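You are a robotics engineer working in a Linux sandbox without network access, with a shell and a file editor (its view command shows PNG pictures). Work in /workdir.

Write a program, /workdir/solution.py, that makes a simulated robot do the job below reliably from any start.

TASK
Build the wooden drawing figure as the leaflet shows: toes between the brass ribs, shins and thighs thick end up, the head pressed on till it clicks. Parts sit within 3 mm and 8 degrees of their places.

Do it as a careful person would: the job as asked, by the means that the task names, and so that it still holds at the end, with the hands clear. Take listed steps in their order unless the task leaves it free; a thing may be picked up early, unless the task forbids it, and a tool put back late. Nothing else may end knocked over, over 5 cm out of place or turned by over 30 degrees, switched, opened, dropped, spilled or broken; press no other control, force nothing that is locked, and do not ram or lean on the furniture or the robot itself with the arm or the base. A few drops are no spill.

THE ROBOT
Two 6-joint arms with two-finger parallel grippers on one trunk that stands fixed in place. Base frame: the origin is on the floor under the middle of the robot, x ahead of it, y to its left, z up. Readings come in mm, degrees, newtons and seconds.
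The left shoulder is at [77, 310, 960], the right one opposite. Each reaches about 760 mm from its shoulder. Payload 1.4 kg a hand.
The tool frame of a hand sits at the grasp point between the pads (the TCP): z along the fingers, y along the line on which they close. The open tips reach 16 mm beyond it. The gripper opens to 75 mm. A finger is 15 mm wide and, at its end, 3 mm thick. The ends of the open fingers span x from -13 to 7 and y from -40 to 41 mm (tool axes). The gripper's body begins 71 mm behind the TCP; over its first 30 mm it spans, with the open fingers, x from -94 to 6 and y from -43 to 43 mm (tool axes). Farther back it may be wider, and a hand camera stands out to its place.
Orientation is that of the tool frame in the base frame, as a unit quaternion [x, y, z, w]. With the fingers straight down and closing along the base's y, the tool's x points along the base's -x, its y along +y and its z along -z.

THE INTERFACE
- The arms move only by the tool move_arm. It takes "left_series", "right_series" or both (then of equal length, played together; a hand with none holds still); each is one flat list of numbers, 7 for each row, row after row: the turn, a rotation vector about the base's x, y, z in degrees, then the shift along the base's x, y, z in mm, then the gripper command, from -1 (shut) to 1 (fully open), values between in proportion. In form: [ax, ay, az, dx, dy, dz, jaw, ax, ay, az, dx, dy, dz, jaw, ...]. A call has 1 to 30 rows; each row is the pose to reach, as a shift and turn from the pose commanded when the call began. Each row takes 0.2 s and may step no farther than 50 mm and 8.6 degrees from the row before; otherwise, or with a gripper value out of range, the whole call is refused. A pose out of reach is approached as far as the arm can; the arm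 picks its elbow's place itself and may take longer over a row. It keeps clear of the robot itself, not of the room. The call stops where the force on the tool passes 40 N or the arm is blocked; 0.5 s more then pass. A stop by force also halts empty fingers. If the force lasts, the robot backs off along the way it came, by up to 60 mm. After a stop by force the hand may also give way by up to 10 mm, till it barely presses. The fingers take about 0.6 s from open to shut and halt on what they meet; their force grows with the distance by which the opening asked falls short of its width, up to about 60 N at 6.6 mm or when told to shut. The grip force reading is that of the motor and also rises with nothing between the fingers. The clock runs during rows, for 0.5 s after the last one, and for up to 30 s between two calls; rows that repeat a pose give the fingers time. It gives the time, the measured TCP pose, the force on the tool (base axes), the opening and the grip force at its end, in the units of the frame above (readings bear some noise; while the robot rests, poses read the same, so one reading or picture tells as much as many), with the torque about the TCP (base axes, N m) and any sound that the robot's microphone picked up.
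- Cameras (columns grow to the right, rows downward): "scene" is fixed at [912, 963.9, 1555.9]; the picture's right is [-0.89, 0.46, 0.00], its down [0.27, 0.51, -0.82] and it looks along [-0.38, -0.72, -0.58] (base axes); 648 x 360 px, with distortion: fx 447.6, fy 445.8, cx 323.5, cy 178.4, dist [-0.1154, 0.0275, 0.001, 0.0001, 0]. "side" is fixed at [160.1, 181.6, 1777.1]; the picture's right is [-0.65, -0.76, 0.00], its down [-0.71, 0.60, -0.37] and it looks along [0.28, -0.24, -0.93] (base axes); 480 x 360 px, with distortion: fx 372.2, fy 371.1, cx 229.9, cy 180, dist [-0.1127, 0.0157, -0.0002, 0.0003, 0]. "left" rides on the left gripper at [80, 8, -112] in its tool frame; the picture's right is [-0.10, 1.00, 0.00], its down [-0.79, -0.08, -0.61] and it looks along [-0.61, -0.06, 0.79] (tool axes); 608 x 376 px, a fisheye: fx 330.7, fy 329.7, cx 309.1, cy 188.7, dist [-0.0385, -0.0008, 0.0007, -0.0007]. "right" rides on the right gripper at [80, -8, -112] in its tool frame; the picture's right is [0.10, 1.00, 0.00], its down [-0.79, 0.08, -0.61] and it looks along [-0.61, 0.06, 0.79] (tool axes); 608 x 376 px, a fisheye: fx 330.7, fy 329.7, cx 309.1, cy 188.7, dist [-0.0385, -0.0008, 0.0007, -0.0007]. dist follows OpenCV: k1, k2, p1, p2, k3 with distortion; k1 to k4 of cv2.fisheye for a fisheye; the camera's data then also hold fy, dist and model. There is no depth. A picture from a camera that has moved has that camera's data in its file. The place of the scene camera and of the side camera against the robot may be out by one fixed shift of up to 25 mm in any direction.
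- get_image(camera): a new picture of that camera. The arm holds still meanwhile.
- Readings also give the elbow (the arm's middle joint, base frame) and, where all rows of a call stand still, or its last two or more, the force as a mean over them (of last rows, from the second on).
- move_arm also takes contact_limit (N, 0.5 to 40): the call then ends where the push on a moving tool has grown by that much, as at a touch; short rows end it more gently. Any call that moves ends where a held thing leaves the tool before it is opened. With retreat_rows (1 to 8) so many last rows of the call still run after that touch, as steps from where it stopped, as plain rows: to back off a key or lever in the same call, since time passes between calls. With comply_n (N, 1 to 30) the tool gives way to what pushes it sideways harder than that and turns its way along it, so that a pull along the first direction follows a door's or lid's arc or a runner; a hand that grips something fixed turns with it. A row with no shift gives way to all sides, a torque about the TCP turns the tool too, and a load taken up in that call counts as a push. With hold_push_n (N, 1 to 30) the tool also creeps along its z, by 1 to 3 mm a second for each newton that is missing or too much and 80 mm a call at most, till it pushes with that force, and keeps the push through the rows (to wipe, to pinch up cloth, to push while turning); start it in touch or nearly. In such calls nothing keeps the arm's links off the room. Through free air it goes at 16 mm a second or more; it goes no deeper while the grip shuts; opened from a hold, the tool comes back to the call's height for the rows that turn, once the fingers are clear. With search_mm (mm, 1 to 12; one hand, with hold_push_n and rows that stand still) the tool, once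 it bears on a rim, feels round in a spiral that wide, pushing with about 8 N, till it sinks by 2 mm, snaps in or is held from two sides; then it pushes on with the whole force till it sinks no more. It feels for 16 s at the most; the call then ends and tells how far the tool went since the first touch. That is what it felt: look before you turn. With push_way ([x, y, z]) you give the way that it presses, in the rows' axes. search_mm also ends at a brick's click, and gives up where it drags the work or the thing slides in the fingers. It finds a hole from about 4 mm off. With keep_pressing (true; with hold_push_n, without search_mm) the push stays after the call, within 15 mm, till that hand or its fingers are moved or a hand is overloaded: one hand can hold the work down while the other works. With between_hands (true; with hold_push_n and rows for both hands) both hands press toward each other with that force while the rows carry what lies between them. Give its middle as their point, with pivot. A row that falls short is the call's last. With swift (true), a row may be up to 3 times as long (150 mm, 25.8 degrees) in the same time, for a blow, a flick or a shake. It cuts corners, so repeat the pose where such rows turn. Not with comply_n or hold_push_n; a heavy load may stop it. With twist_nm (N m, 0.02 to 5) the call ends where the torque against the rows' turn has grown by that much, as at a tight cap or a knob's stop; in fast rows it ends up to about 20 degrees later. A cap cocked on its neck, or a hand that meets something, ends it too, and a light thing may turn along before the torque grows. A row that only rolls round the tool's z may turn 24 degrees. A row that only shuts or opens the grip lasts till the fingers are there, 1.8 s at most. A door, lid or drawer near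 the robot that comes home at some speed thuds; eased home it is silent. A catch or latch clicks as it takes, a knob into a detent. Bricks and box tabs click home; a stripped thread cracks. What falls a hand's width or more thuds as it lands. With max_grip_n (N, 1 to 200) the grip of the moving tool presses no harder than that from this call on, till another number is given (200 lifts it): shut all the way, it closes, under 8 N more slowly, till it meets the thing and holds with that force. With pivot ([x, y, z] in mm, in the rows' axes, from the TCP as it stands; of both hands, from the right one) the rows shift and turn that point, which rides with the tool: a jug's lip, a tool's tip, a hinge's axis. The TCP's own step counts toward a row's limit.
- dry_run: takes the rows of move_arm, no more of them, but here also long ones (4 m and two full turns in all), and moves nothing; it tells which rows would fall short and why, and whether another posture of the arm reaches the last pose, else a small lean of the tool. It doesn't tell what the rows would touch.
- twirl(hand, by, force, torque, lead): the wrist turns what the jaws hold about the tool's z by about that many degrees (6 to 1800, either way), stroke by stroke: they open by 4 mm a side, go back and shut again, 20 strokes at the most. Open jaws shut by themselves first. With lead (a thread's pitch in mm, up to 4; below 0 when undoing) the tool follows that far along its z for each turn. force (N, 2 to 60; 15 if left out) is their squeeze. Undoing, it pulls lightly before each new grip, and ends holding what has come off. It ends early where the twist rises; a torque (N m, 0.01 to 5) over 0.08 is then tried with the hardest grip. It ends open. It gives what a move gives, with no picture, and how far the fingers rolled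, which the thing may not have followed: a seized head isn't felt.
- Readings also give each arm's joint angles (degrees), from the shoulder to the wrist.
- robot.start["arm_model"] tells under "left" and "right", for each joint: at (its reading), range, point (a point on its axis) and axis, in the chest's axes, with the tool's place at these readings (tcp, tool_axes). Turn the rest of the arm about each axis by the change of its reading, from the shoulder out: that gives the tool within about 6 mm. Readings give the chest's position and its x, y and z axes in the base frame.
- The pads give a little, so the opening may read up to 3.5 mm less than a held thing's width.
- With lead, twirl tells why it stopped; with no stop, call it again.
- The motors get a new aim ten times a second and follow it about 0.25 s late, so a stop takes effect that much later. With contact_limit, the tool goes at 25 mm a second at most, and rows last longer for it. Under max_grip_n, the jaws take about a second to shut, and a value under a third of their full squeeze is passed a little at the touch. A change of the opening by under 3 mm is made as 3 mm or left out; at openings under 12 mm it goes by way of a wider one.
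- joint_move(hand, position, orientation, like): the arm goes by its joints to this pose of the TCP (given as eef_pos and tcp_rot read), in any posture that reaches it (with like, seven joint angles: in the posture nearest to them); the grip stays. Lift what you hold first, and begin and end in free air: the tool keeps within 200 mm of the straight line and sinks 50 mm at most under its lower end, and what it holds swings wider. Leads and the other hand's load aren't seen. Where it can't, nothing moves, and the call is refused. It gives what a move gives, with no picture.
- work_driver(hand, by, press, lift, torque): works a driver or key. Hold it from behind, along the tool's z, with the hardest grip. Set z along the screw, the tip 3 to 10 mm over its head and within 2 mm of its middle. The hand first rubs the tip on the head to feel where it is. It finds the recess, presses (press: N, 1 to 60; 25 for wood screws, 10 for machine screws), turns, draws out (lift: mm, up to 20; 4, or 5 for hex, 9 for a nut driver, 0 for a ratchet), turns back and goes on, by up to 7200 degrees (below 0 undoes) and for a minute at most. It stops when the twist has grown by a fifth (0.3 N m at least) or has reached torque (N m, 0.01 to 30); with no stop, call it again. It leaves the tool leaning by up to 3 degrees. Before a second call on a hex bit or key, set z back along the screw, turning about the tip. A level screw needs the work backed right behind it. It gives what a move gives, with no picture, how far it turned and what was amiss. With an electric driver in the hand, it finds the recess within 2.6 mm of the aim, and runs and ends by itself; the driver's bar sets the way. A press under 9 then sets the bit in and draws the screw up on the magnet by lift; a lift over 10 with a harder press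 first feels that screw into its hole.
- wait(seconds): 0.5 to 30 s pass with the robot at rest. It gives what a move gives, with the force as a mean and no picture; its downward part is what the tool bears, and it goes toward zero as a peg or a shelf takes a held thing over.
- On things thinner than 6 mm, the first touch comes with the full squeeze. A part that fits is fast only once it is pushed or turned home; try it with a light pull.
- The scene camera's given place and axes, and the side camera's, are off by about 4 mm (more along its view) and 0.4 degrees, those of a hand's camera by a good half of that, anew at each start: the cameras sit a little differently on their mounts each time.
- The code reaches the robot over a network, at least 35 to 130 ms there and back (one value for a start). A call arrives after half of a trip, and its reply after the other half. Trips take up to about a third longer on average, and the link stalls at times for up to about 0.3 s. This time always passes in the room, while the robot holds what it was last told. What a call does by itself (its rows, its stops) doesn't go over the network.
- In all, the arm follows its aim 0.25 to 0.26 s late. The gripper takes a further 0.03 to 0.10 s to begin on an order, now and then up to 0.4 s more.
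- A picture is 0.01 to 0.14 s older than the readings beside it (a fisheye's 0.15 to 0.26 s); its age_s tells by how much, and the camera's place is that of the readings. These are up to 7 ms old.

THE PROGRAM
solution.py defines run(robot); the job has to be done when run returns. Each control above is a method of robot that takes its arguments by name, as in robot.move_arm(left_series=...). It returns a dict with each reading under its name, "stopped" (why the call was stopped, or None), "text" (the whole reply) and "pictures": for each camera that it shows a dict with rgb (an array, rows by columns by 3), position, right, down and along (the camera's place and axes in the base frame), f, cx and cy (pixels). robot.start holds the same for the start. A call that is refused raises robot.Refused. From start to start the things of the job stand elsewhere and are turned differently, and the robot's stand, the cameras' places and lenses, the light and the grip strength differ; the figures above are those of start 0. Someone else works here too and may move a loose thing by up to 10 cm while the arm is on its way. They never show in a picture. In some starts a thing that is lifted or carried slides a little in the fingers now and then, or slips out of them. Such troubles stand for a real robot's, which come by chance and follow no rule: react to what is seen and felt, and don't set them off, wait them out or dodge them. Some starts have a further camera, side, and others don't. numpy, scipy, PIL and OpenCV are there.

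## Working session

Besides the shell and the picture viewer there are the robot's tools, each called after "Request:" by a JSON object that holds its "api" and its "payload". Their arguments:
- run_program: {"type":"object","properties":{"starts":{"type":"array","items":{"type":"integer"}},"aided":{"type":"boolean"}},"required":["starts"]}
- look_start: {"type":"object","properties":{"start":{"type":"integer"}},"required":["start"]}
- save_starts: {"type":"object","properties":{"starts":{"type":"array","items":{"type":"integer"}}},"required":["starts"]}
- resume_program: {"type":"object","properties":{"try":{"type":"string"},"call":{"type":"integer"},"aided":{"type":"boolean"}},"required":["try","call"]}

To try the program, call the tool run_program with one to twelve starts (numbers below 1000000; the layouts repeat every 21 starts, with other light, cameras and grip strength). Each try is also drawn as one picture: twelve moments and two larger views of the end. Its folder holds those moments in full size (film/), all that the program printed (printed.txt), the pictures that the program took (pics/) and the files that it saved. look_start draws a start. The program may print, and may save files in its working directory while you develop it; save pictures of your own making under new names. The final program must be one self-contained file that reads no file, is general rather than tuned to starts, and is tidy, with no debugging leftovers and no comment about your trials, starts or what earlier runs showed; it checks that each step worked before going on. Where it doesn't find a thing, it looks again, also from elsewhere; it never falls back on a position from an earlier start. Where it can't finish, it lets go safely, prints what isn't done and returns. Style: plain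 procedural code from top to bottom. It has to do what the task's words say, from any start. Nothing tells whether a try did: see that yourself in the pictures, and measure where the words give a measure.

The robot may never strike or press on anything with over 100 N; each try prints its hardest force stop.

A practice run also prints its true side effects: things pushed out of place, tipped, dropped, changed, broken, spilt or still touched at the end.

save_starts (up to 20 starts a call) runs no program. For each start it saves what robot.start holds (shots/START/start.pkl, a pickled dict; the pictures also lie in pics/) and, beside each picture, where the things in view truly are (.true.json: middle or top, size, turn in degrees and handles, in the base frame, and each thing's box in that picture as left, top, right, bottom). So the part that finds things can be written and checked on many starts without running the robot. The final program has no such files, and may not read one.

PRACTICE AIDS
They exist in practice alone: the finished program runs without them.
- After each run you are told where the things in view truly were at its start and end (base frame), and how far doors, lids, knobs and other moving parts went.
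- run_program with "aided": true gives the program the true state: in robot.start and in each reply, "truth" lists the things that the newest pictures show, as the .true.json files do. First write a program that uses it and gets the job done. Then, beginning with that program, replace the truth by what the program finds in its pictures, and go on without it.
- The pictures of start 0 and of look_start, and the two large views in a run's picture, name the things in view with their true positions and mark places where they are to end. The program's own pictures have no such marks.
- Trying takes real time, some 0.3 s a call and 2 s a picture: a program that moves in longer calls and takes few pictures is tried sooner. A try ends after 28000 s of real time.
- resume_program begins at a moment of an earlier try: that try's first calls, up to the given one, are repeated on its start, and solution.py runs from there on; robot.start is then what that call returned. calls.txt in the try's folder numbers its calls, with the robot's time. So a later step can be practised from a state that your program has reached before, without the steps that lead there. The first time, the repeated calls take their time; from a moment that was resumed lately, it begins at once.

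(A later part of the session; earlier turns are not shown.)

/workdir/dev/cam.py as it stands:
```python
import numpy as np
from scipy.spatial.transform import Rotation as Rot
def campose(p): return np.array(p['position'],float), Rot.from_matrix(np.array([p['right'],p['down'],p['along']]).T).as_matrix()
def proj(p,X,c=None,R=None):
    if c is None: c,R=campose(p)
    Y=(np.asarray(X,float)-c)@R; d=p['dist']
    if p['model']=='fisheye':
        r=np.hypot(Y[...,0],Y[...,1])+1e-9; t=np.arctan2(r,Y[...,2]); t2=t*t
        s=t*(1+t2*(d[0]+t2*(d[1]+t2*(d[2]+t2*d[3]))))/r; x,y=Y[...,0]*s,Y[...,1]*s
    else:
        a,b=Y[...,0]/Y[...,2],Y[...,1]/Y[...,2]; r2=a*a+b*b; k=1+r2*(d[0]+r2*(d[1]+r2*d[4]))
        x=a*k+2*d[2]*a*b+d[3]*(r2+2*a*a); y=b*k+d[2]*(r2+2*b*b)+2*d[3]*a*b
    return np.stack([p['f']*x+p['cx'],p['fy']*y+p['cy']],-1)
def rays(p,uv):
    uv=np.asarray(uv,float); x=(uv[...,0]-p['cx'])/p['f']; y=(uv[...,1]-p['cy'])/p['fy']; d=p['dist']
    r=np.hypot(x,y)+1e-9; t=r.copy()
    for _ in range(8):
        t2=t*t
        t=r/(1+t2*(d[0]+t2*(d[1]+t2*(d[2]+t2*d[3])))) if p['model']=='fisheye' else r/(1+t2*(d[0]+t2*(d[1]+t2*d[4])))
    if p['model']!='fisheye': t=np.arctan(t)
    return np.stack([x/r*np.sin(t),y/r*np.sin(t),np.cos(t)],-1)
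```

View /workdir/pics/a.png

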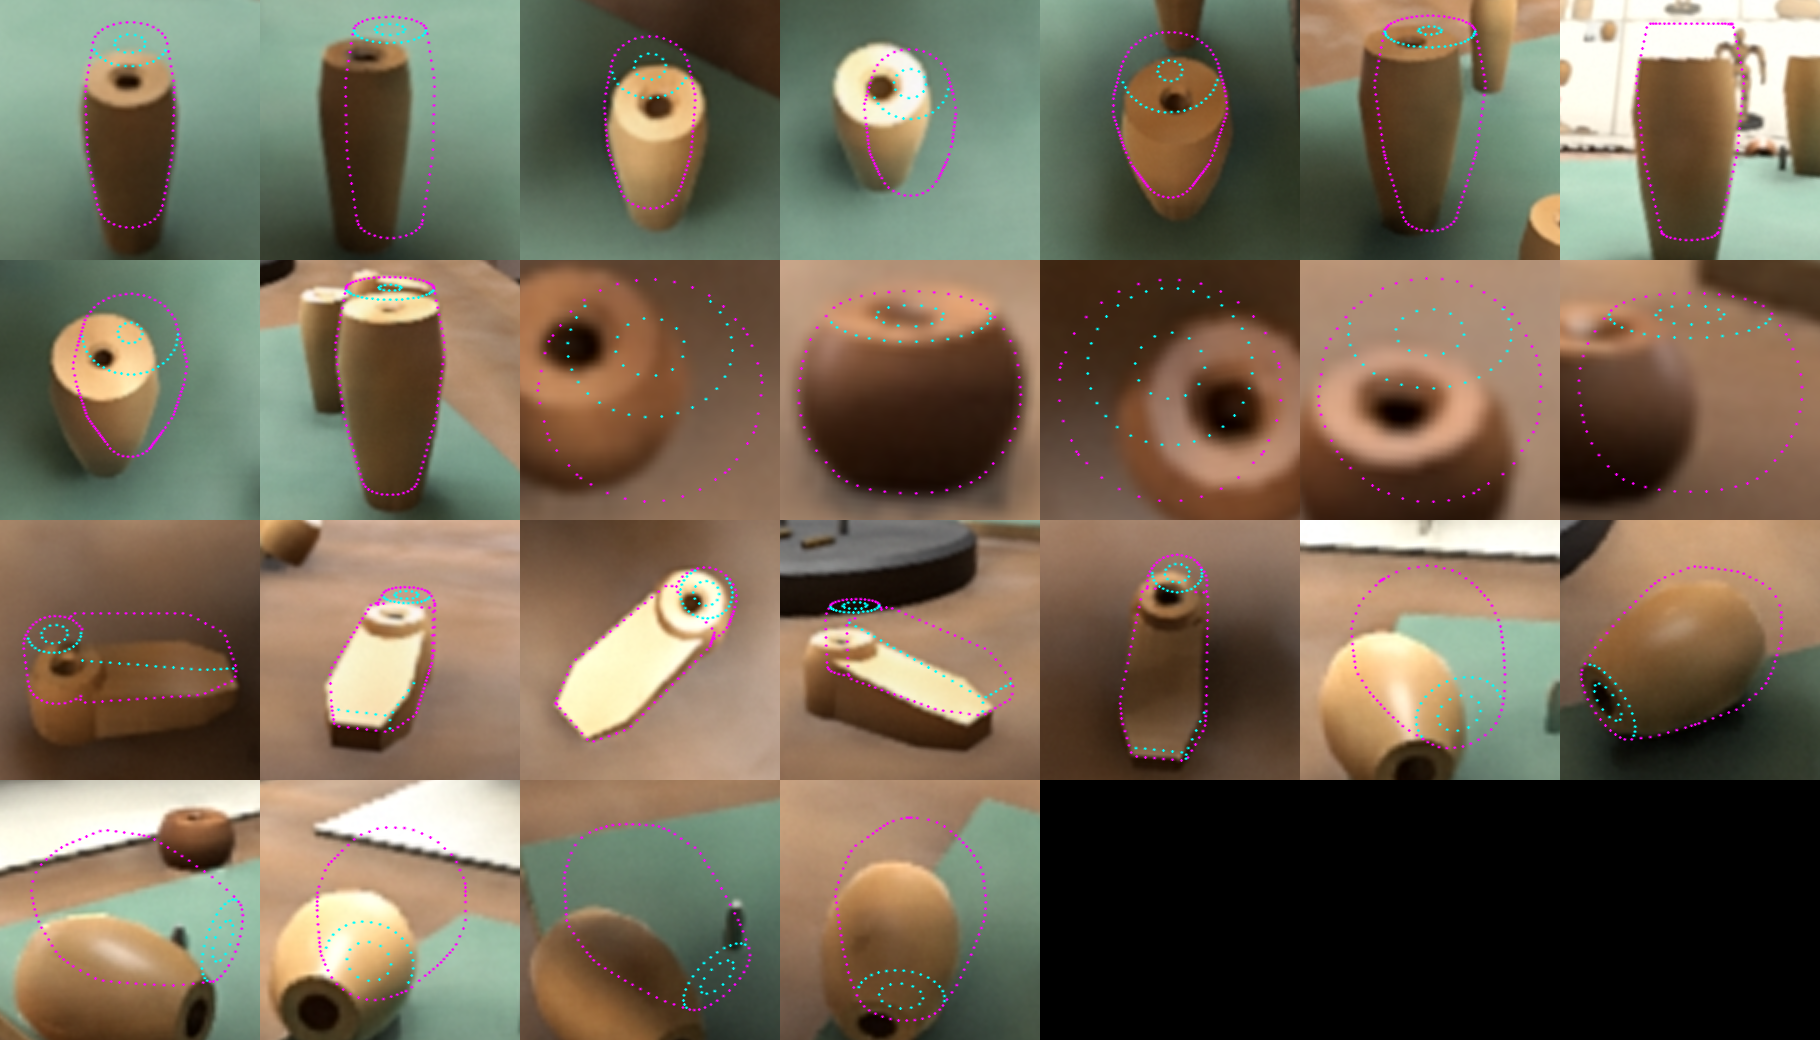

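```bash
cd /workdir && ls -la . dev src runs && cat src/a_geom.py
```

```text
.:
total 48
drwxr-xr-x  8 agent agent 4096 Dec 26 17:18 .
drwxr-xr-x 22 root  root  4096 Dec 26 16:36 ..
drwxr-xr-x  2 agent agent 4096 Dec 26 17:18 dev
drwxr-xr-x  2 agent agent 4096 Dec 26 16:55 pics
drwxr-xr-x 17 agent agent 4096 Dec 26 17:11 runs
drwxr-xr-x 42 agent agent 4096 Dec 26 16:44 shots
-rw-r--r--  1 agent agent 7306 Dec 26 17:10 solution.py
drwxr-xr-x  2 agent agent 4096 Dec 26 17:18 src
drwxr-xr-x  3 agent agent 4096 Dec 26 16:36 start0
-rw-r--r--  1 agent agent  708 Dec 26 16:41 tab.py
-rw-r--r--  1 agent agent  535 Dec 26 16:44 tab2.py

dev:
total 196472
drwxr-xr-x 2 agent agent     4096 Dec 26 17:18 .
drwxr-xr-x 8 agent agent     4096 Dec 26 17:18 ..
-rw-r--r-- 1 agent agent     5268 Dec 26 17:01 ba.py
-rw-r--r-- 1 agent agent     3814 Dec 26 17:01 ba2.py
-rw-r--r-- 1 agent agent     1674 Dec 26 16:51 base.py
-rw-r--r-- 1 agent agent     1156 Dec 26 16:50 cam.py
lrwxrwxrwx 1 agent agent        1 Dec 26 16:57 dev -> .
-rw-r--r-- 1 agent agent     4698 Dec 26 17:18 dims.py
-rw-r--r-- 1 agent agent      611 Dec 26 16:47 expl.py
-rw-r--r-- 1 agent agent   102416 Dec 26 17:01 free0.pkl
-rw-r--r-- 1 agent agent   103784 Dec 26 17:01 free5.pkl
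-rw-r--r-- 1 agent agent    95216 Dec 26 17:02 free9.pkl
-rw-r--r-- 1 agent agent     3567 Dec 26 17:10 geo.py
-rw-r--r-- 1 agent agent 59473849 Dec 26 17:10 geo0.pkl
-rw-r--r-- 1 agent agent 20479890 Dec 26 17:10 geo12.pkl
-rw-r--r-- 1 agent agent     1539 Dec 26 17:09 geo2.py
-rw-r--r-- 1 agent agent     1501 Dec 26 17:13 geo2b.py
-rw-r--r-- 1 agent agent     1537 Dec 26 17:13 geo3.py
-rw-r--r-- 1 agent agent 20725120 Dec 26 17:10 geo8.pkl
-rw-r--r-- 1 agent agent 35605131 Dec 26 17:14 geob0.pkl
-rw-r--r-- 1 agent agent 30596036 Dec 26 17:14 geob12.pkl
-rw-r--r-- 1 agent agent 30871309 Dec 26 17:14 geob8.pkl
-rw-r--r-- 1 agent agent     1454 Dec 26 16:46 kin.py
-rw-r--r-- 1 agent agent      404 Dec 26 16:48 mont.py
lrwxrwxrwx 1 agent agent        7 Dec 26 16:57 runs -> ../runs
-rw-r--r-- 1 agent agent      883 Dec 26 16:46 t1.py
-rw-r--r-- 1 agent agent      529 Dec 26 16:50 t2.py
-rw-r--r-- 1 agent agent     1431 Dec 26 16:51 t3.py
-rw-r--r-- 1 agent agent      612 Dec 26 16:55 t4.py
-rw-r--r-- 1 agent agent  1014685 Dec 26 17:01 tr0.pkl
-rw-r--r-- 1 agent agent  1036325 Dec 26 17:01 tr5.pkl
-rw-r--r-- 1 agent agent   977125 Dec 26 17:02 tr9.pkl

runs:
total 68
drwxr-xr-x 17 agent agent 4096 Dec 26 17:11 .
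drwxr-xr-x  8 agent agent 4096 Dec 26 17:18 ..
drwxr-xr-x  3 agent agent 4096 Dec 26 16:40 002_start1
drwxr-xr-x  4 agent agent 4096 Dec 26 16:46 004_start0
drwxr-xr-x  4 agent agent 4096 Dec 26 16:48 005_start0
drwxr-xr-x  4 agent agent 4096 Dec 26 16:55 006_start0
drwxr-xr-x  4 agent agent 4096 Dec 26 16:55 006_start5
drwxr-xr-x  4 agent agent 4096 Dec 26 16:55 006_start9
drwxr-xr-x  4 agent agent 4096 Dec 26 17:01 007_start0
drwxr-xr-x  4 agent agent 4096 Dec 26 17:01 007_start5
drwxr-xr-x  4 agent agent 4096 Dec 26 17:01 007_start9
drwxr-xr-x  4 agent agent 4096 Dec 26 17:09 008_start0
drwxr-xr-x  4 agent agent 4096 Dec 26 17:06 008_start12
drwxr-xr-x  4 agent agent 4096 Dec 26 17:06 008_start8
drwxr-xr-x  4 agent agent 4096 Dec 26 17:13 009_start0
drwxr-xr-x  4 agent agent 4096 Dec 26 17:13 009_start12
drwxr-xr-x  4 agent agent 4096 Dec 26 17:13 009_start8

src:
total 20
drwxr-xr-x 2 agent agent 4096 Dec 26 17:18 .
drwxr-xr-x 8 agent agent 4096 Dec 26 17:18 ..
-rw-r--r-- 1 agent agent 8940 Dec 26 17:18 a_geom.py
import cv2
import numpy as np
from scipy import ndimage, sparse
from scipy.spatial import ConvexHull
from scipy.spatial.transform import Rotation


# ---------------------------------------------------------------- poses (4 x 4, mm and degrees)

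UP = np.array([0.0, 0.0, 1.0])


def unit(v):
    return v / (np.linalg.norm(v, axis=-1, keepdims=True) + 1e-12)


def pose(place=(0, 0, 0), turn=(0, 0, 0)):
    """A pose from a place and a rotation vector; either may be a stack."""
    place, turn = np.broadcast_arrays(np.array(place, float), np.array(turn, float))
    T = np.zeros(place.shape[:-1] + (4, 4))
    T[..., :3, :3] = Rotation.from_rotvec(turn.reshape(-1, 3), degrees=True).as_matrix().reshape(T[..., :3, :3].shape)
    T[..., :3, 3] = place
    T[..., 3, 3] = 1
    return T


def spin(axis, angle):
    return pose(turn=np.multiply.outer(np.array(angle, float), np.eye(3)["xyz".index(axis)]))


def raised(T, height):
    return pose(np.multiply.outer(np.array(height, float), UP)) @ T


def turned_about(point, turn, shift=(0, 0, 0)):
    return pose(np.add(point, shift), turn) @ pose(np.negative(point))


def turn_of(T):
    return Rotation.from_matrix(T[..., :3, :3]).as_rotvec(degrees=True)


def angle(a, b):
    return np.degrees(np.arccos(np.clip((unit(a) * unit(b)).sum(-1), -1, 1)))


def inv(T):
    return np.linalg.inv(T)


def carry(T, points):
    return np.asarray(points, float) @ np.swapaxes(T[..., :3, :3], -1, -2) + (T[..., :3, 3] if np.ndim(points) == 1 else T[..., None, :3, 3])


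def norm(v):
    return np.linalg.norm(v, axis=-1)


# ---------------------------------------------------------------- shapes: unions of convex pieces

def lathe(*rings, at=(0, 0, 0), sides=16):
    """Corners of a turned piece; a ring is (z, radius) or (z, radius along x, radius along y)."""
    t = np.arange(sides) * 2 * np.pi / sides
    return np.vstack([np.c_[r[1] * np.cos(t), r[-1] * np.sin(t), np.full(sides, r[0])] for r in rings]) + at


def bead(radius, height, at=(0, 0, 0)):
    return lathe(*[(z + height / 2, np.sqrt(radius ** 2 - z * z)) for z in np.linspace(-height / 2, height / 2, 7)], at=at)


def box(xs, ys, zs):
    return np.array([(x, y, z) for x in xs for y in ys for z in zs], float)


def pin(x, half, foot, top):
    return np.vstack([box((x - half, x + half), (-half, half), (foot, top - 4)), box((x - 0.8, x + 0.8), (-0.8, 0.8), [top])])


def shape(pieces, holes=(), step=2.0):
    """Edge samples with the normals of their two faces, and the face planes. A hole is (centre, radius, normal's z)."""
    edges, planes, ends = [], [], []
    for k, corners in enumerate(pieces):
        hull = ConvexHull(corners)
        planes.append(hull.equations[np.unique(hull.equations.round(3) + 0.0, axis=0, return_index=True)[1]])
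        for face, others in enumerate(hull.neighbors):
            for side, other in enumerate(others):
                n1, n2 = hull.equations[[face, other], :3]
                if other > face and n1 @ n2 < 0.9999:
                    i, j = np.delete(hull.simplices[face], side)
                    a, b = corners[i], corners[j]
                    count = int(np.ceil(norm(b - a) / step))
                    edges += [np.r_[a + (b - a) * (m + 0.5) / count, (b - a) / count, n1, n2, n1 @ n2 < 0.8] for m in range(count)]
                    ends += [(k, i, j, (m + 0.5) / count) for m in range(count)]
    for centre, radius, side in holes:
        ring = lathe((0, radius), at=centre, sides=12)
        edges += [np.r_[(a + b) / 2, b - a, side * UP, side * UP, 1] for a, b in zip(ring, np.roll(ring, 1, 0))]
    edges = np.array(edges)
    corners = np.vstack(pieces)
    middle = (corners.min(0) + corners.max(0)) / 2
    sparse_ones = np.unique(np.round(edges[:, :3] / 2.5), axis=0, return_index=True)[1]
    return dict(points=edges[:, :3], along=edges[:, 3:6], n1=edges[:, 6:9], n2=edges[:, 9:12], sharp=edges[:, 12] > 0,
                planes=np.vstack(planes), first=np.cumsum([0] + [len(p) for p in planes[:-1]]), corners=corners,
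                middle=middle, radius=norm(corners - middle).max(), cloud=edges[sparse_ones, :3], ends=ends)


def distance_to(form, points):
    """Signed distance of points (in the shape's frame) from the shape; a little short off its edges."""
    height = points @ form["planes"][:, :3].T + form["planes"][:, 3]
    return np.maximum.reduceat(height, form["first"], axis=-1).min(-1)


def hidden_by(form, points, eye, margin):
    """Which points (in the shape's frame) the shape, grown by margin, hides from the eye."""
    normals, offsets = form["planes"][:, :3], form["planes"][:, 3] - margin
    a = points @ normals.T + offsets
    b = normals @ eye + offsets - a
    t = -a / np.where(np.abs(b) < 1e-9, 1e-9, b)
    enter = np.maximum.reduceat(np.where(b < 0, t, 0), form["first"], axis=1)
    leave = np.minimum.reduceat(np.where(b < 0, 1, t), form["first"], axis=1)
    return (np.maximum(enter, 0) < np.minimum(leave, 1)).any(1)


# ---------------------------------------------------------------- cameras and edge fitting

def project(view, points):
    x, y, z = np.moveaxis((points - view["T"][:3, 3]) @ view["T"][:3, :3], -1, 0)
    r = np.hypot(x, y) + 1e-9
    t = np.arctan2(r, z)
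    k = view["dist"]
    s = t * (1 + t ** 2 * (k[0] + t ** 2 * (k[1] + t ** 2 * (k[2] + t ** 2 * k[3])))) / r
    return np.stack([x * s, y * s], -1) * view["f"] + view["centre"]


def bearings(view, pixels):
    m = (pixels - view["centre"]) / view["f"]
    r = norm(m) + 1e-9
    t, k = r, view["dist"]
    for _ in range(8):
        t = r / (1 + t ** 2 * (k[0] + t ** 2 * (k[1] + t ** 2 * (k[2] + t ** 2 * k[3]))))
    return np.concatenate([m * (np.sin(t) / r)[..., None], np.cos(t)[..., None]], -1)


def sample(image, pixels):
    flat = pixels.reshape(-1, pixels.shape[-2], 2).astype(np.float32)
    values = cv2.remap(image, flat, None, cv2.INTER_LINEAR, borderMode=cv2.BORDER_REPLICATE)
    return values.reshape(pixels.shape[:-1] + image.shape[2:])


def tones(rgb):
    """Log brightness and two log colour ratios, so that exposure and colour cast only add a constant."""
    logs = np.log(cv2.GaussianBlur(rgb.astype(np.float32), (0, 0), 0.7) + 25)
    return cv2.transform(logs, np.array([[0.33, 0.34, 0.33], [1.3, -1.3, 0], [0.65, 0.65, -1.3]]))


def outline(form, T, view, blockers=()):
    """The edge samples that a view shows: points, pixels, normals in the picture, lengths in pixels, on the rim or not."""
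    eye = carry(inv(T), view["T"][:3, 3])
    ray = eye - form["points"]
    f1, f2 = (ray * form["n1"]).sum(1), (ray * form["n2"]).sum(1)
    rim = f1 * f2 < 0
    chosen = np.flatnonzero(rim | form["sharp"] & (np.minimum(f1, f2) > 0.15 * norm(eye - form["middle"])))
    if len(form["first"]) > 1:
        chosen = chosen[~hidden_by(form, form["points"][chosen], eye, -0.25)]
    points = carry(T, form["points"][chosen])
    pixels = project(view, points)
    along = project(view, points + form["along"][chosen] @ T[:3, :3].T) - pixels
    normals = unit(along[:, ::-1] * (1, -1))
    outward = project(view, points + 0.1 * (form["n1"][chosen] + form["n2"][chosen]) @ T[:3, :3].T) - pixels
    normals[(normals * outward).sum(1) < 0] *= -1
    shown = (norm(along) > 0.3) & (pixels > 4).all(1) & (pixels < np.array(view["tones"].shape[1::-1]) - 5).all(1)
    for other, place, margin in blockers:
        local, other_eye = carry(inv(place), points), carry(inv(place), view["T"][:3, 3])
        way = other_eye - local
        nearest = local + way * np.clip(((other["middle"] - local) * way).sum(1) / (way * way).sum(1), 0, 1)[:, None]
        near = shown & (norm(nearest - other["middle"]) < other["radius"] + margin)
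        if near.any():
            shown[near] = ~hidden_by(other, local[near], other_eye, margin)
    return points[shown], pixels[shown], normals[shown], norm(along)[shown], rim[chosen][shown]


def edge_profiles(view, pixels, normals, reach):
    """Edge strength along each normal, at half-pixel steps."""
    steps = np.arange(-2 * reach - 1, 2 * reach + 2) / 2
    line = pixels[:, None] + steps[:, None] * normals[:, None]
    sideways = normals[:, None, ::-1] * (1, -1)
    colours = sum(sample(view["tones"], line + k * sideways) for k in (-1, 0, 1)) / 3
    return steps[1:-1], norm(colours[:, 2:] - colours[:, :-2])


def nearest_edges(view, pixels, normals, spread):
    """Offset along the normal, and weight, of the likeliest edge near each sample."""
    steps, strength = edge_profiles(view, pixels, normals, int(2 * spread + 1.5))
    before, here, after = strength[:, :-2], strength[:, 1:-1], strength[:, 2:]
    offsets = steps[1:-1] + 0.25 * np.clip((after - before) / np.maximum(2 * here - before - after, 1e-6), -1, 1)
    weights = ((here >= before) & (here > after)) * here ** 2 / (here ** 2 + 0.06 ** 2) * np.exp(-0.5 * (offsets / spread) ** 2)
    best = (np.arange(len(pixels)), weights.argmax(1))
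    return offsets[best], weights[best]
```

```bash
cd /workdir && cat dev/kin.py dev/base.py dev/ba.py dev/ba2.py
```

```text
import numpy as np
from scipy.spatial.transform import Rotation as Rot
IDX=[0,1,3,4,5,6]
def rodr(a,t):
    K=np.array([[0,-a[2],a[1]],[a[2],0,-a[0]],[-a[1],a[0],0]]); return np.eye(3)+np.sin(t)*K+(1-np.cos(t))*K@K
def arm(start,h):
    m=start['arm_model'][h]; C=np.array(start['chest axes']).T; c=np.array(start['chest position'])
    ax=np.array(m['axis'])[IDX]@C.T
    return dict(at=np.array(m['at'])[IDX],rng=np.array(m['range'])[IDX],pt=np.array(m['point'])[IDX]@C.T+c,ax=ax/np.linalg.norm(ax,axis=1)[:,None],tcp=C@np.array(m['tcp'])+c,R=Rot.from_matrix(C@np.array(m['tool_axes']).T).as_matrix())
def fk(A,q,jac=False):
    R=np.eye(3); t=np.zeros(3); P=[];Z=[]
    for i in range(6):
        P.append(R@A['pt'][i]+t); Z.append(R@A['ax'][i])
        Q=rodr(A['ax'][i],np.radians(q[i]-A['at'][i])); t=t+R@(A['pt'][i]-Q@A['pt'][i]); R=R@Q
    p=R@A['tcp']+t
    if jac:
        Z=np.array(Z); P=np.array(P)
        return p,R@A['R'],np.vstack([np.cross(Z,p-P).T,Z.T])*np.pi/180,P
    return p,R@A['R']
def ik(A,p,R,q0):
    q=np.array(q0,float); W=np.array([1,1,1,200,200,200.])
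    for it in range(40):
        pp,RR,J,_=fk(A,q,True); e=np.r_[p-pp,Rot.from_matrix(R@RR.T).as_rotvec()]*W
        if np.abs(e).max()<0.02: return q
        J=J*W[:,None]; dq=np.linalg.solve(J.T@J+0.01*np.eye(6),J.T@e); q+=dq*min(1,25/np.abs(dq).max())
    return None
def margin(A,q): return -99 if q is None else min((q-A['rng'][:,0]).min(),(A['rng'][:,1]-q).min())
import numpy as np, cv2, pickle, time
from scipy.spatial.transform import Rotation as Rot
DOWN=np.diag([-1.,1,-1])
def rz(a): return Rot.from_euler('z',a,degrees=True).as_matrix()
def ry(a): return Rot.from_euler('y',a,degrees=True).as_matrix()
def rx(a): return Rot.from_euler('x',a,degrees=True).as_matrix()
LOG=[]
class S: pass
def init(robot):
    S.robot=robot; S.last=robot.start; S.cmd={}; S.jaw={}
    for h in('left','right'):
        S.cmd[h]=(np.array(robot.start[h+'_eef_pos'],float),Rot.from_quat(robot.start[h+'_tcp_rot']).as_matrix()); S.jaw[h]=1.
    LOG.append(('start',robot.start))
def rows_to(h,p,R,jaw,step=30,hold=0):
    p0,R0=S.cmd[h]; d=np.array(p)-p0; w=Rot.from_matrix(R@R0.T).as_rotvec(degrees=True)
    n=int(max(1,np.ceil(np.linalg.norm(d)/step),np.ceil(np.linalg.norm(w)/8)))
    return [list(w*t)+list(d*t)+[jaw] for t in list(np.arange(1,n+1)/n)+[1]*hold]
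def go(h,p,R=None,jaw=None,step=30,hold=0,**kw):
    if R is None: R=S.cmd[h][1]
    if jaw is not None: S.jaw[h]=jaw
    rows=rows_to(h,p,R,S.jaw[h],step,hold)
    t=time.time()
    r=S.robot.move_arm(**{h+'_series':[float(v) for x in rows for v in x]},**kw)
    S.cmd[h]=(np.array(p,float),R); S.last=r
    Rm=Rot.from_quat(r[h+'_tcp_rot']).as_matrix()
    if 0: print('go',h,np.round(p,1),'err',np.round(np.array(r[h+'_eef_pos'])-p,1),np.round(Rot.from_matrix(Rm@R.T).as_rotvec(degrees=True),1),'F',r[h+'_force'],'w',r[h+'_width'],r['stopped'],'t',r['clock'],list(r['pictures']),round(time.time()-t,1))
    LOG.append(('go',h,p,R,r)); return r
def pic(c):
    r=S.robot.get_image(camera=c); LOG.append(('pic',c,r,S.last)); return r
def save(): pickle.dump(LOG,open('log.pkl','wb'))
import pickle,sys,time; sys.path.insert(0,'dev')
from cam import *; from kin import *
import cv2, scipy.sparse as sp
np.set_printoptions(precision=2,suppress=True,linewidth=200)
def gmask(h):
    m=np.full((376,608),255,np.uint8)
    a=np.array([[222,135],[240,150],[245,315],[300,290],[380,285],[378,130],[405,125],[535,280],[490,376],[160,376],[95,290]])
    if h=='right': a[:,0]=618-a[:,0]
    cv2.fillPoly(m,[a],0); return m
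def load(path):
    L=pickle.load(open(path,'rb')); V=[]
    for e in L:
        if e[0]=='pic' and e[1] in('left','right'):
            h=e[1]; p=e[2]['pictures'][h]; r=e[3]
            V.append(dict(h=h,p=p,r=r,q=np.array(r[h+'_joint angles'])[IDX]))
    return L[0][1],V
def feats(V):
    sift=cv2.SIFT_create(contrastThreshold=0.015)
    for v in V:
        g=cv2.cvtColor(v['p']['rgb'],cv2.COLOR_RGB2GRAY)
        k,d=sift.detectAndCompute(g,gmask(v['h'])); d=np.sqrt(d/d.sum(1,keepdims=True))
        v['uv']=np.array([a.pt for a in k])-0.25; v['d']=d; v['b']=rays(v['p'],v['uv']); v['c'],v['R']=campose(v['p'])
def match(a,b):
    S=a['d']@b['d'].T; j=S.argmax(1); i=np.arange(len(j)); s1=S[i,j]; ok=S.argmax(0)[j]==i; S[i,j]=0; s2=S.max(1)
    ok&=np.sqrt(2-2*s1+1e-6)<0.8*np.sqrt(2-2*s2); i,j=i[ok],j[ok]
    u=a['b'][i]@a['R'].T; w=b['b'][j]@b['R'].T; t=b['c']-a['c']; n=np.cross(t,u); n/=np.linalg.norm(n,axis=1)[:,None]
    ok=np.abs((n*w).sum(1))<0.15; i,j=i[ok],j[ok]
    if len(i)<15: return i[:0],j[:0]
    E,m=cv2.findEssentialMat(a['b'][i,:2]/a['b'][i,2:],b['b'][j,:2]/b['b'][j,2:],np.eye(3),cv2.RANSAC,0.99,0.004)
    if m is None or m.sum()<15: return i[:0],j[:0]
    m=m.ravel()>0; return i[m],j[m]
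def tracks(V):
    off=np.cumsum([0]+[len(v['uv']) for v in V]); I=[];J=[]
    for a in range(len(V)):
        for b in range(a):
            if V[a]['R'][:,2]@V[b]['R'][:,2]>0.7 and np.linalg.norm(V[a]['c']-V[b]['c'])<450:
                i,j=match(V[a],V[b]); I+=list(i+off[a]); J+=list(j+off[b])
    n,lab=sp.csgraph.connected_components(sp.coo_matrix((np.ones(len(I)),(I,J)),shape=(off[-1],)*2),directed=False)
    view=np.repeat(np.arange(len(V)),np.diff(off)); cnt=np.bincount(lab); uq=np.bincount(np.unique(lab*1000+view)//1000)
    ok=(cnt>=3)[lab]&(uq==cnt)[lab]; _,pt=np.unique(lab[ok],return_inverse=True)
    return view[ok],pt,np.vstack([v['b'] for v in V])[ok]
def skew(v):
    K=np.zeros(v.shape+(3,)); K[...,0,1]=-v[...,2];K[...,0,2]=v[...,1];K[...,1,0]=v[...,2];K[...,1,2]=-v[...,0];K[...,2,0]=-v[...,1];K[...,2,1]=v[...,0]; return K
def triang(C,R,view,pt,b):
    u=np.einsum('nij,nj->ni',R[view],b); P=np.eye(3)-u[:,:,None]*u[:,None,:]; n=pt.max()+1
    A=np.zeros((n,3,3)); y=np.zeros((n,3)); np.add.at(A,pt,P); np.add.at(y,pt,np.einsum('nij,nj->ni',P,C[view]))
    c=np.zeros((n,3)); np.add.at(c,pt,C[view]+u*1500); c/=np.bincount(pt)[:,None]
    return np.linalg.solve(A+1e-4*np.eye(3),(y+1e-4*c)[...,None])[...,0]
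def ba(posefn,x,prior,view,pt,b,its=25,X=None,sched=None):
    """posefn(x)->C,R,J (nv,6,np)"""
    C,R,Jp=posefn(x); nv=len(C)
    if X is None: X=triang(C,R,view,pt,b)
    n=len(X)
    for it in range(its):
        sc=max(0.7,20*0.6**it) if sched is None else sched
        C,R,Jp=posefn(x)
        u=np.einsum('nij,nj->ni',R[view],b); D=X[pt]-C[view]; dist=np.linalg.norm(D,axis=1); d=D/dist[:,None]
        r=(d-u)*330; e=np.linalg.norm(r,axis=1); w=np.sqrt(1/(1+(e/sc)**2))/0.4
        JX=(np.eye(3)-d[:,:,None]*d[:,None,:])/dist[:,None,None]*330*w[:,None,None]
        Jc=np.concatenate([-JX,skew(u)*330*w[:,None,None]],2); r=r*w[:,None]
        H=np.zeros((n,3,3)); g=np.zeros((n,3)); np.add.at(H,pt,JX.transpose(0,2,1)@JX); np.add.at(g,pt,np.einsum('nij,ni->nj',JX,r))
        dm=np.zeros(n); np.maximum.at(dm,pt,dist); Hi=np.linalg.inv(H+np.eye(3)*(3/dm**2)[:,None,None]*10)
        U=np.zeros((nv,6,6)); gc=np.zeros((nv,6)); np.add.at(U,view,Jc.transpose(0,2,1)@Jc); np.add.at(gc,view,np.einsum('nij,ni->nj',Jc,r))
        W=Jc.transpose(0,2,1)@JX
        def blk(B): return sp.coo_matrix((B.ravel(),((view[:,None,None]*6+np.arange(6)[:,None]+np.zeros(3,int)).ravel(),(pt[:,None,None]*3+np.arange(3)+np.zeros((6,1),int)).ravel())),shape=(nv*6,n*3)).tocsr()
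        Ws=blk(W); Y=blk(W@Hi[pt]); Sm=sp.block_diag(list(U)).toarray()-(Y@Ws.T).toarray(); rhs=gc.ravel()-Y@g.ravel()
        Jf=Jp.reshape(nv*6,-1); N=Jf.T@Sm@Jf+np.diag(1/prior**2); dx=-np.linalg.solve(N,Jf.T@rhs+x/prior**2); x=x+dx
        X=X-np.einsum('nij,nj->ni',Hi,g+(Ws.T@(Jf@dx)).reshape(n,3))
    return x,X,e,np.sqrt(np.diag(np.linalg.inv(N)))
if __name__=='__main__':
  for s in (0,5,9):
    t=time.time(); st,V=load(f'runs/007_start{s}/log.pkl'); feats(V); view,pt,b=tracks(V)
    print(s,len(view),pt.max(),time.time()-t)
    pickle.dump((view,pt,b),open(f'dev/tr{s}.pkl','wb'))
    C0=np.array([v['c'] for v in V]); R0=np.array([v['R'] for v in V]); nv=len(V)
    def free(x):
        x=x.reshape(nv,6); return C0+x[:,:3],Rot.from_rotvec(x[:,3:]).as_matrix()@R0,np.eye(nv*6).reshape(nv,6,-1)
    x,X,e,sd=ba(free,np.zeros(nv*6),np.tile([10,10,10,.06,.06,.06],nv),view,pt,b)
    print('med',np.median(e),(e<1.5).mean(),time.time()-t); x=x.reshape(nv,6)*[1,1,1,57.3,57.3,57.3]
    print(x[:44].mean(0),x[:44].std(0),x[44:].mean(0),x[44:].std(0))
    pickle.dump((x,X),open(f'dev/free{s}.pkl','wb'))
from ba import *
def prep(st,V,path):
    L=pickle.load(open(path,'rb')); AA={h:arm(st,h) for h in('left','right')}
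    prev={h:AA[h]['at'] for h in AA}; k=0; cur=dict(prev)
    for e in L:
        if e[0]=='go': prev[e[1]]=cur[e[1]]; cur[e[1]]=np.array(e[4][e[1]+'_joint angles'])[IDX]
        if e[0]=='pic': V[k]['dir']=np.sign(cur[e[1]]-prev[e[1]]); k+=1
    for v in V:
        A=AA[v['h']]; h=v['h']; p,R,J,P=fk(A,v['q'],True); v['tp']=np.array(v['r'][h+'_eef_pos']); v['tR']=Rot.from_quat(v['r'][h+'_tcp_rot']).as_matrix()
        Z=J[3:].T*180/np.pi; v['Z']=Z; v['P']=P
        com=[(P[1]+P[2])/2,(P[2]+P[3])/2,(P[3]+P[4])/2,P[4],p+R@[-44,0,-100]]; ms=[1.2,1.0,.45,.4,.9]
        v['tau']=np.array([sum(m*9.81e-3*np.cross(c-P[j],[0,0,-1])@Z[j] for k,(c,m) in enumerate(zip(com,ms)) if k+1>=j) for j in range(6)])
    return AA
def cols(v,terms):
    Z,P,c=v['Z'],v['P'],v['c']; T=np.hstack([np.cross(Z,c-P),Z]).T*np.pi/180; out=[];pr=[]
    for t in terms:
        if t=='off': out.append(T); pr+=[3]*6
        if t=='cam': out.append(np.block([[v['tR'],np.zeros((3,3))],[np.zeros((3,3)),v['tR']*np.pi/180]])); pr+=[2,2,2,.3,.3,.3]
        if t=='grav': out.append((T*v['tau'])[:,1:]); pr+=[.3,.3,1,1,1]
        if t=='gsign': out.append((T*np.tanh(v['tau']/0.05))[:,1:]); pr+=[1]*5
        if t=='dir': out.append(T*v['dir']); pr+=[.5]*6
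        if t=='gain': out.append(T*(v['q']-[0,20,90,60,90,0])/57.3); pr+=[1]*6
        if t=='sin': out.append(np.hstack([T*np.sin(np.radians(v['q'])),T*np.cos(np.radians(v['q']))])); pr+=[1]*12
        if t=='base': out.append(np.vstack([np.hstack([np.eye(3),-skew(c-P[0])[:,:2]*np.pi/180]),np.hstack([np.zeros((3,3)),np.eye(3)[:,:2]*np.pi/180])])); pr+=[2,2,2,.3,.3]
        if t=='len': out.append(np.vstack([np.array([(P[k+1]-P[k])/np.linalg.norm(P[k+1]-P[k]) for k in (1,2)]).T,np.zeros((3,2))])); pr+=[2,2]
    return np.hstack(out),pr
def fit(V,terms,view,pt,b,rand=None):
    nv=len(V); B=[cols(v,terms) for v in V]; m=B[0][0].shape[1]; J=np.zeros((nv,6,2*m+(6*nv if rand else 0))); prior=list(B[0][1])*2
    for i,v in enumerate(V):
        k=int(v['h']=='right'); J[i,:,k*m:k*m+m]=B[i][0]
        if rand: J[i,:,2*m+6*i:2*m+6*i+6]=cols(v,['off'])[0]; prior+=[rand]*6
    C0=np.array([v['c'] for v in V]); R0=np.array([v['R'] for v in V])
    def f(x):
        C=[];R=[]
        for i,v in enumerate(V):
            k=int(v['h']=='right'); T=cols(v,['off'])[0]; dq=np.zeros(6); rest=np.zeros(6); o=k*m
            for t,n in sizes:
                d=J[i][:,o:o+n]@x[o:o+n]; o+=n
                if t in('cam','base','len'): rest+=d
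                else: dq+=np.linalg.solve(T,d)
            if rand: dq+=x[2*m+6*i:2*m+6*i+6]
            c=v['c']+rest[:3]; Q=Rot.from_rotvec(rest[3:]).as_matrix()@v['R']
            for j in range(5,-1,-1):
                G=rodr(v['Z'][j],np.radians(dq[j])); c=v['P'][j]+G@(c-v['P'][j]); Q=G@Q
            C.append(c);R.append(Q)
        return np.array(C),np.array(R),J
    sizes=[(t,cols(V[0],[t])[0].shape[1]) for t in terms]
    x,X,e,sd=ba(f,np.zeros(J.shape[2]),np.array(prior,float),view,pt,b,its=14)
    return x,X,e,sd,m,sizes,f(x)
if __name__=='__main__':
  for s in (0,5,9):
    path=f'runs/007_start{s}/log.pkl'; st,V=load(path)
    for v in V: v['c'],v['R']=campose(v['p'])
    prep(st,V,path); view,pt,b=pickle.load(open(f'dev/tr{s}.pkl','rb'))
    for terms in (['off','cam'],['off','cam','base'],['off','cam','grav'],['off','cam','grav','gsign'],['off','cam','grav','dir'],['off','cam','grav','gain'],['off','cam','grav','gsign','dir','sin','base','len']):
        x,X,e,sd,m,sizes,_=fit(V,terms,view,pt,b); print(s,terms,'med %.3f in %.3f'%(np.median(e),(e<1.5).mean()))
        if len(terms)>5 or terms[-1]=='grav':
            o=0
            for t,n in sizes: print('    ',t,x[o:o+n],x[m+o:m+o+n]); o+=n
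```

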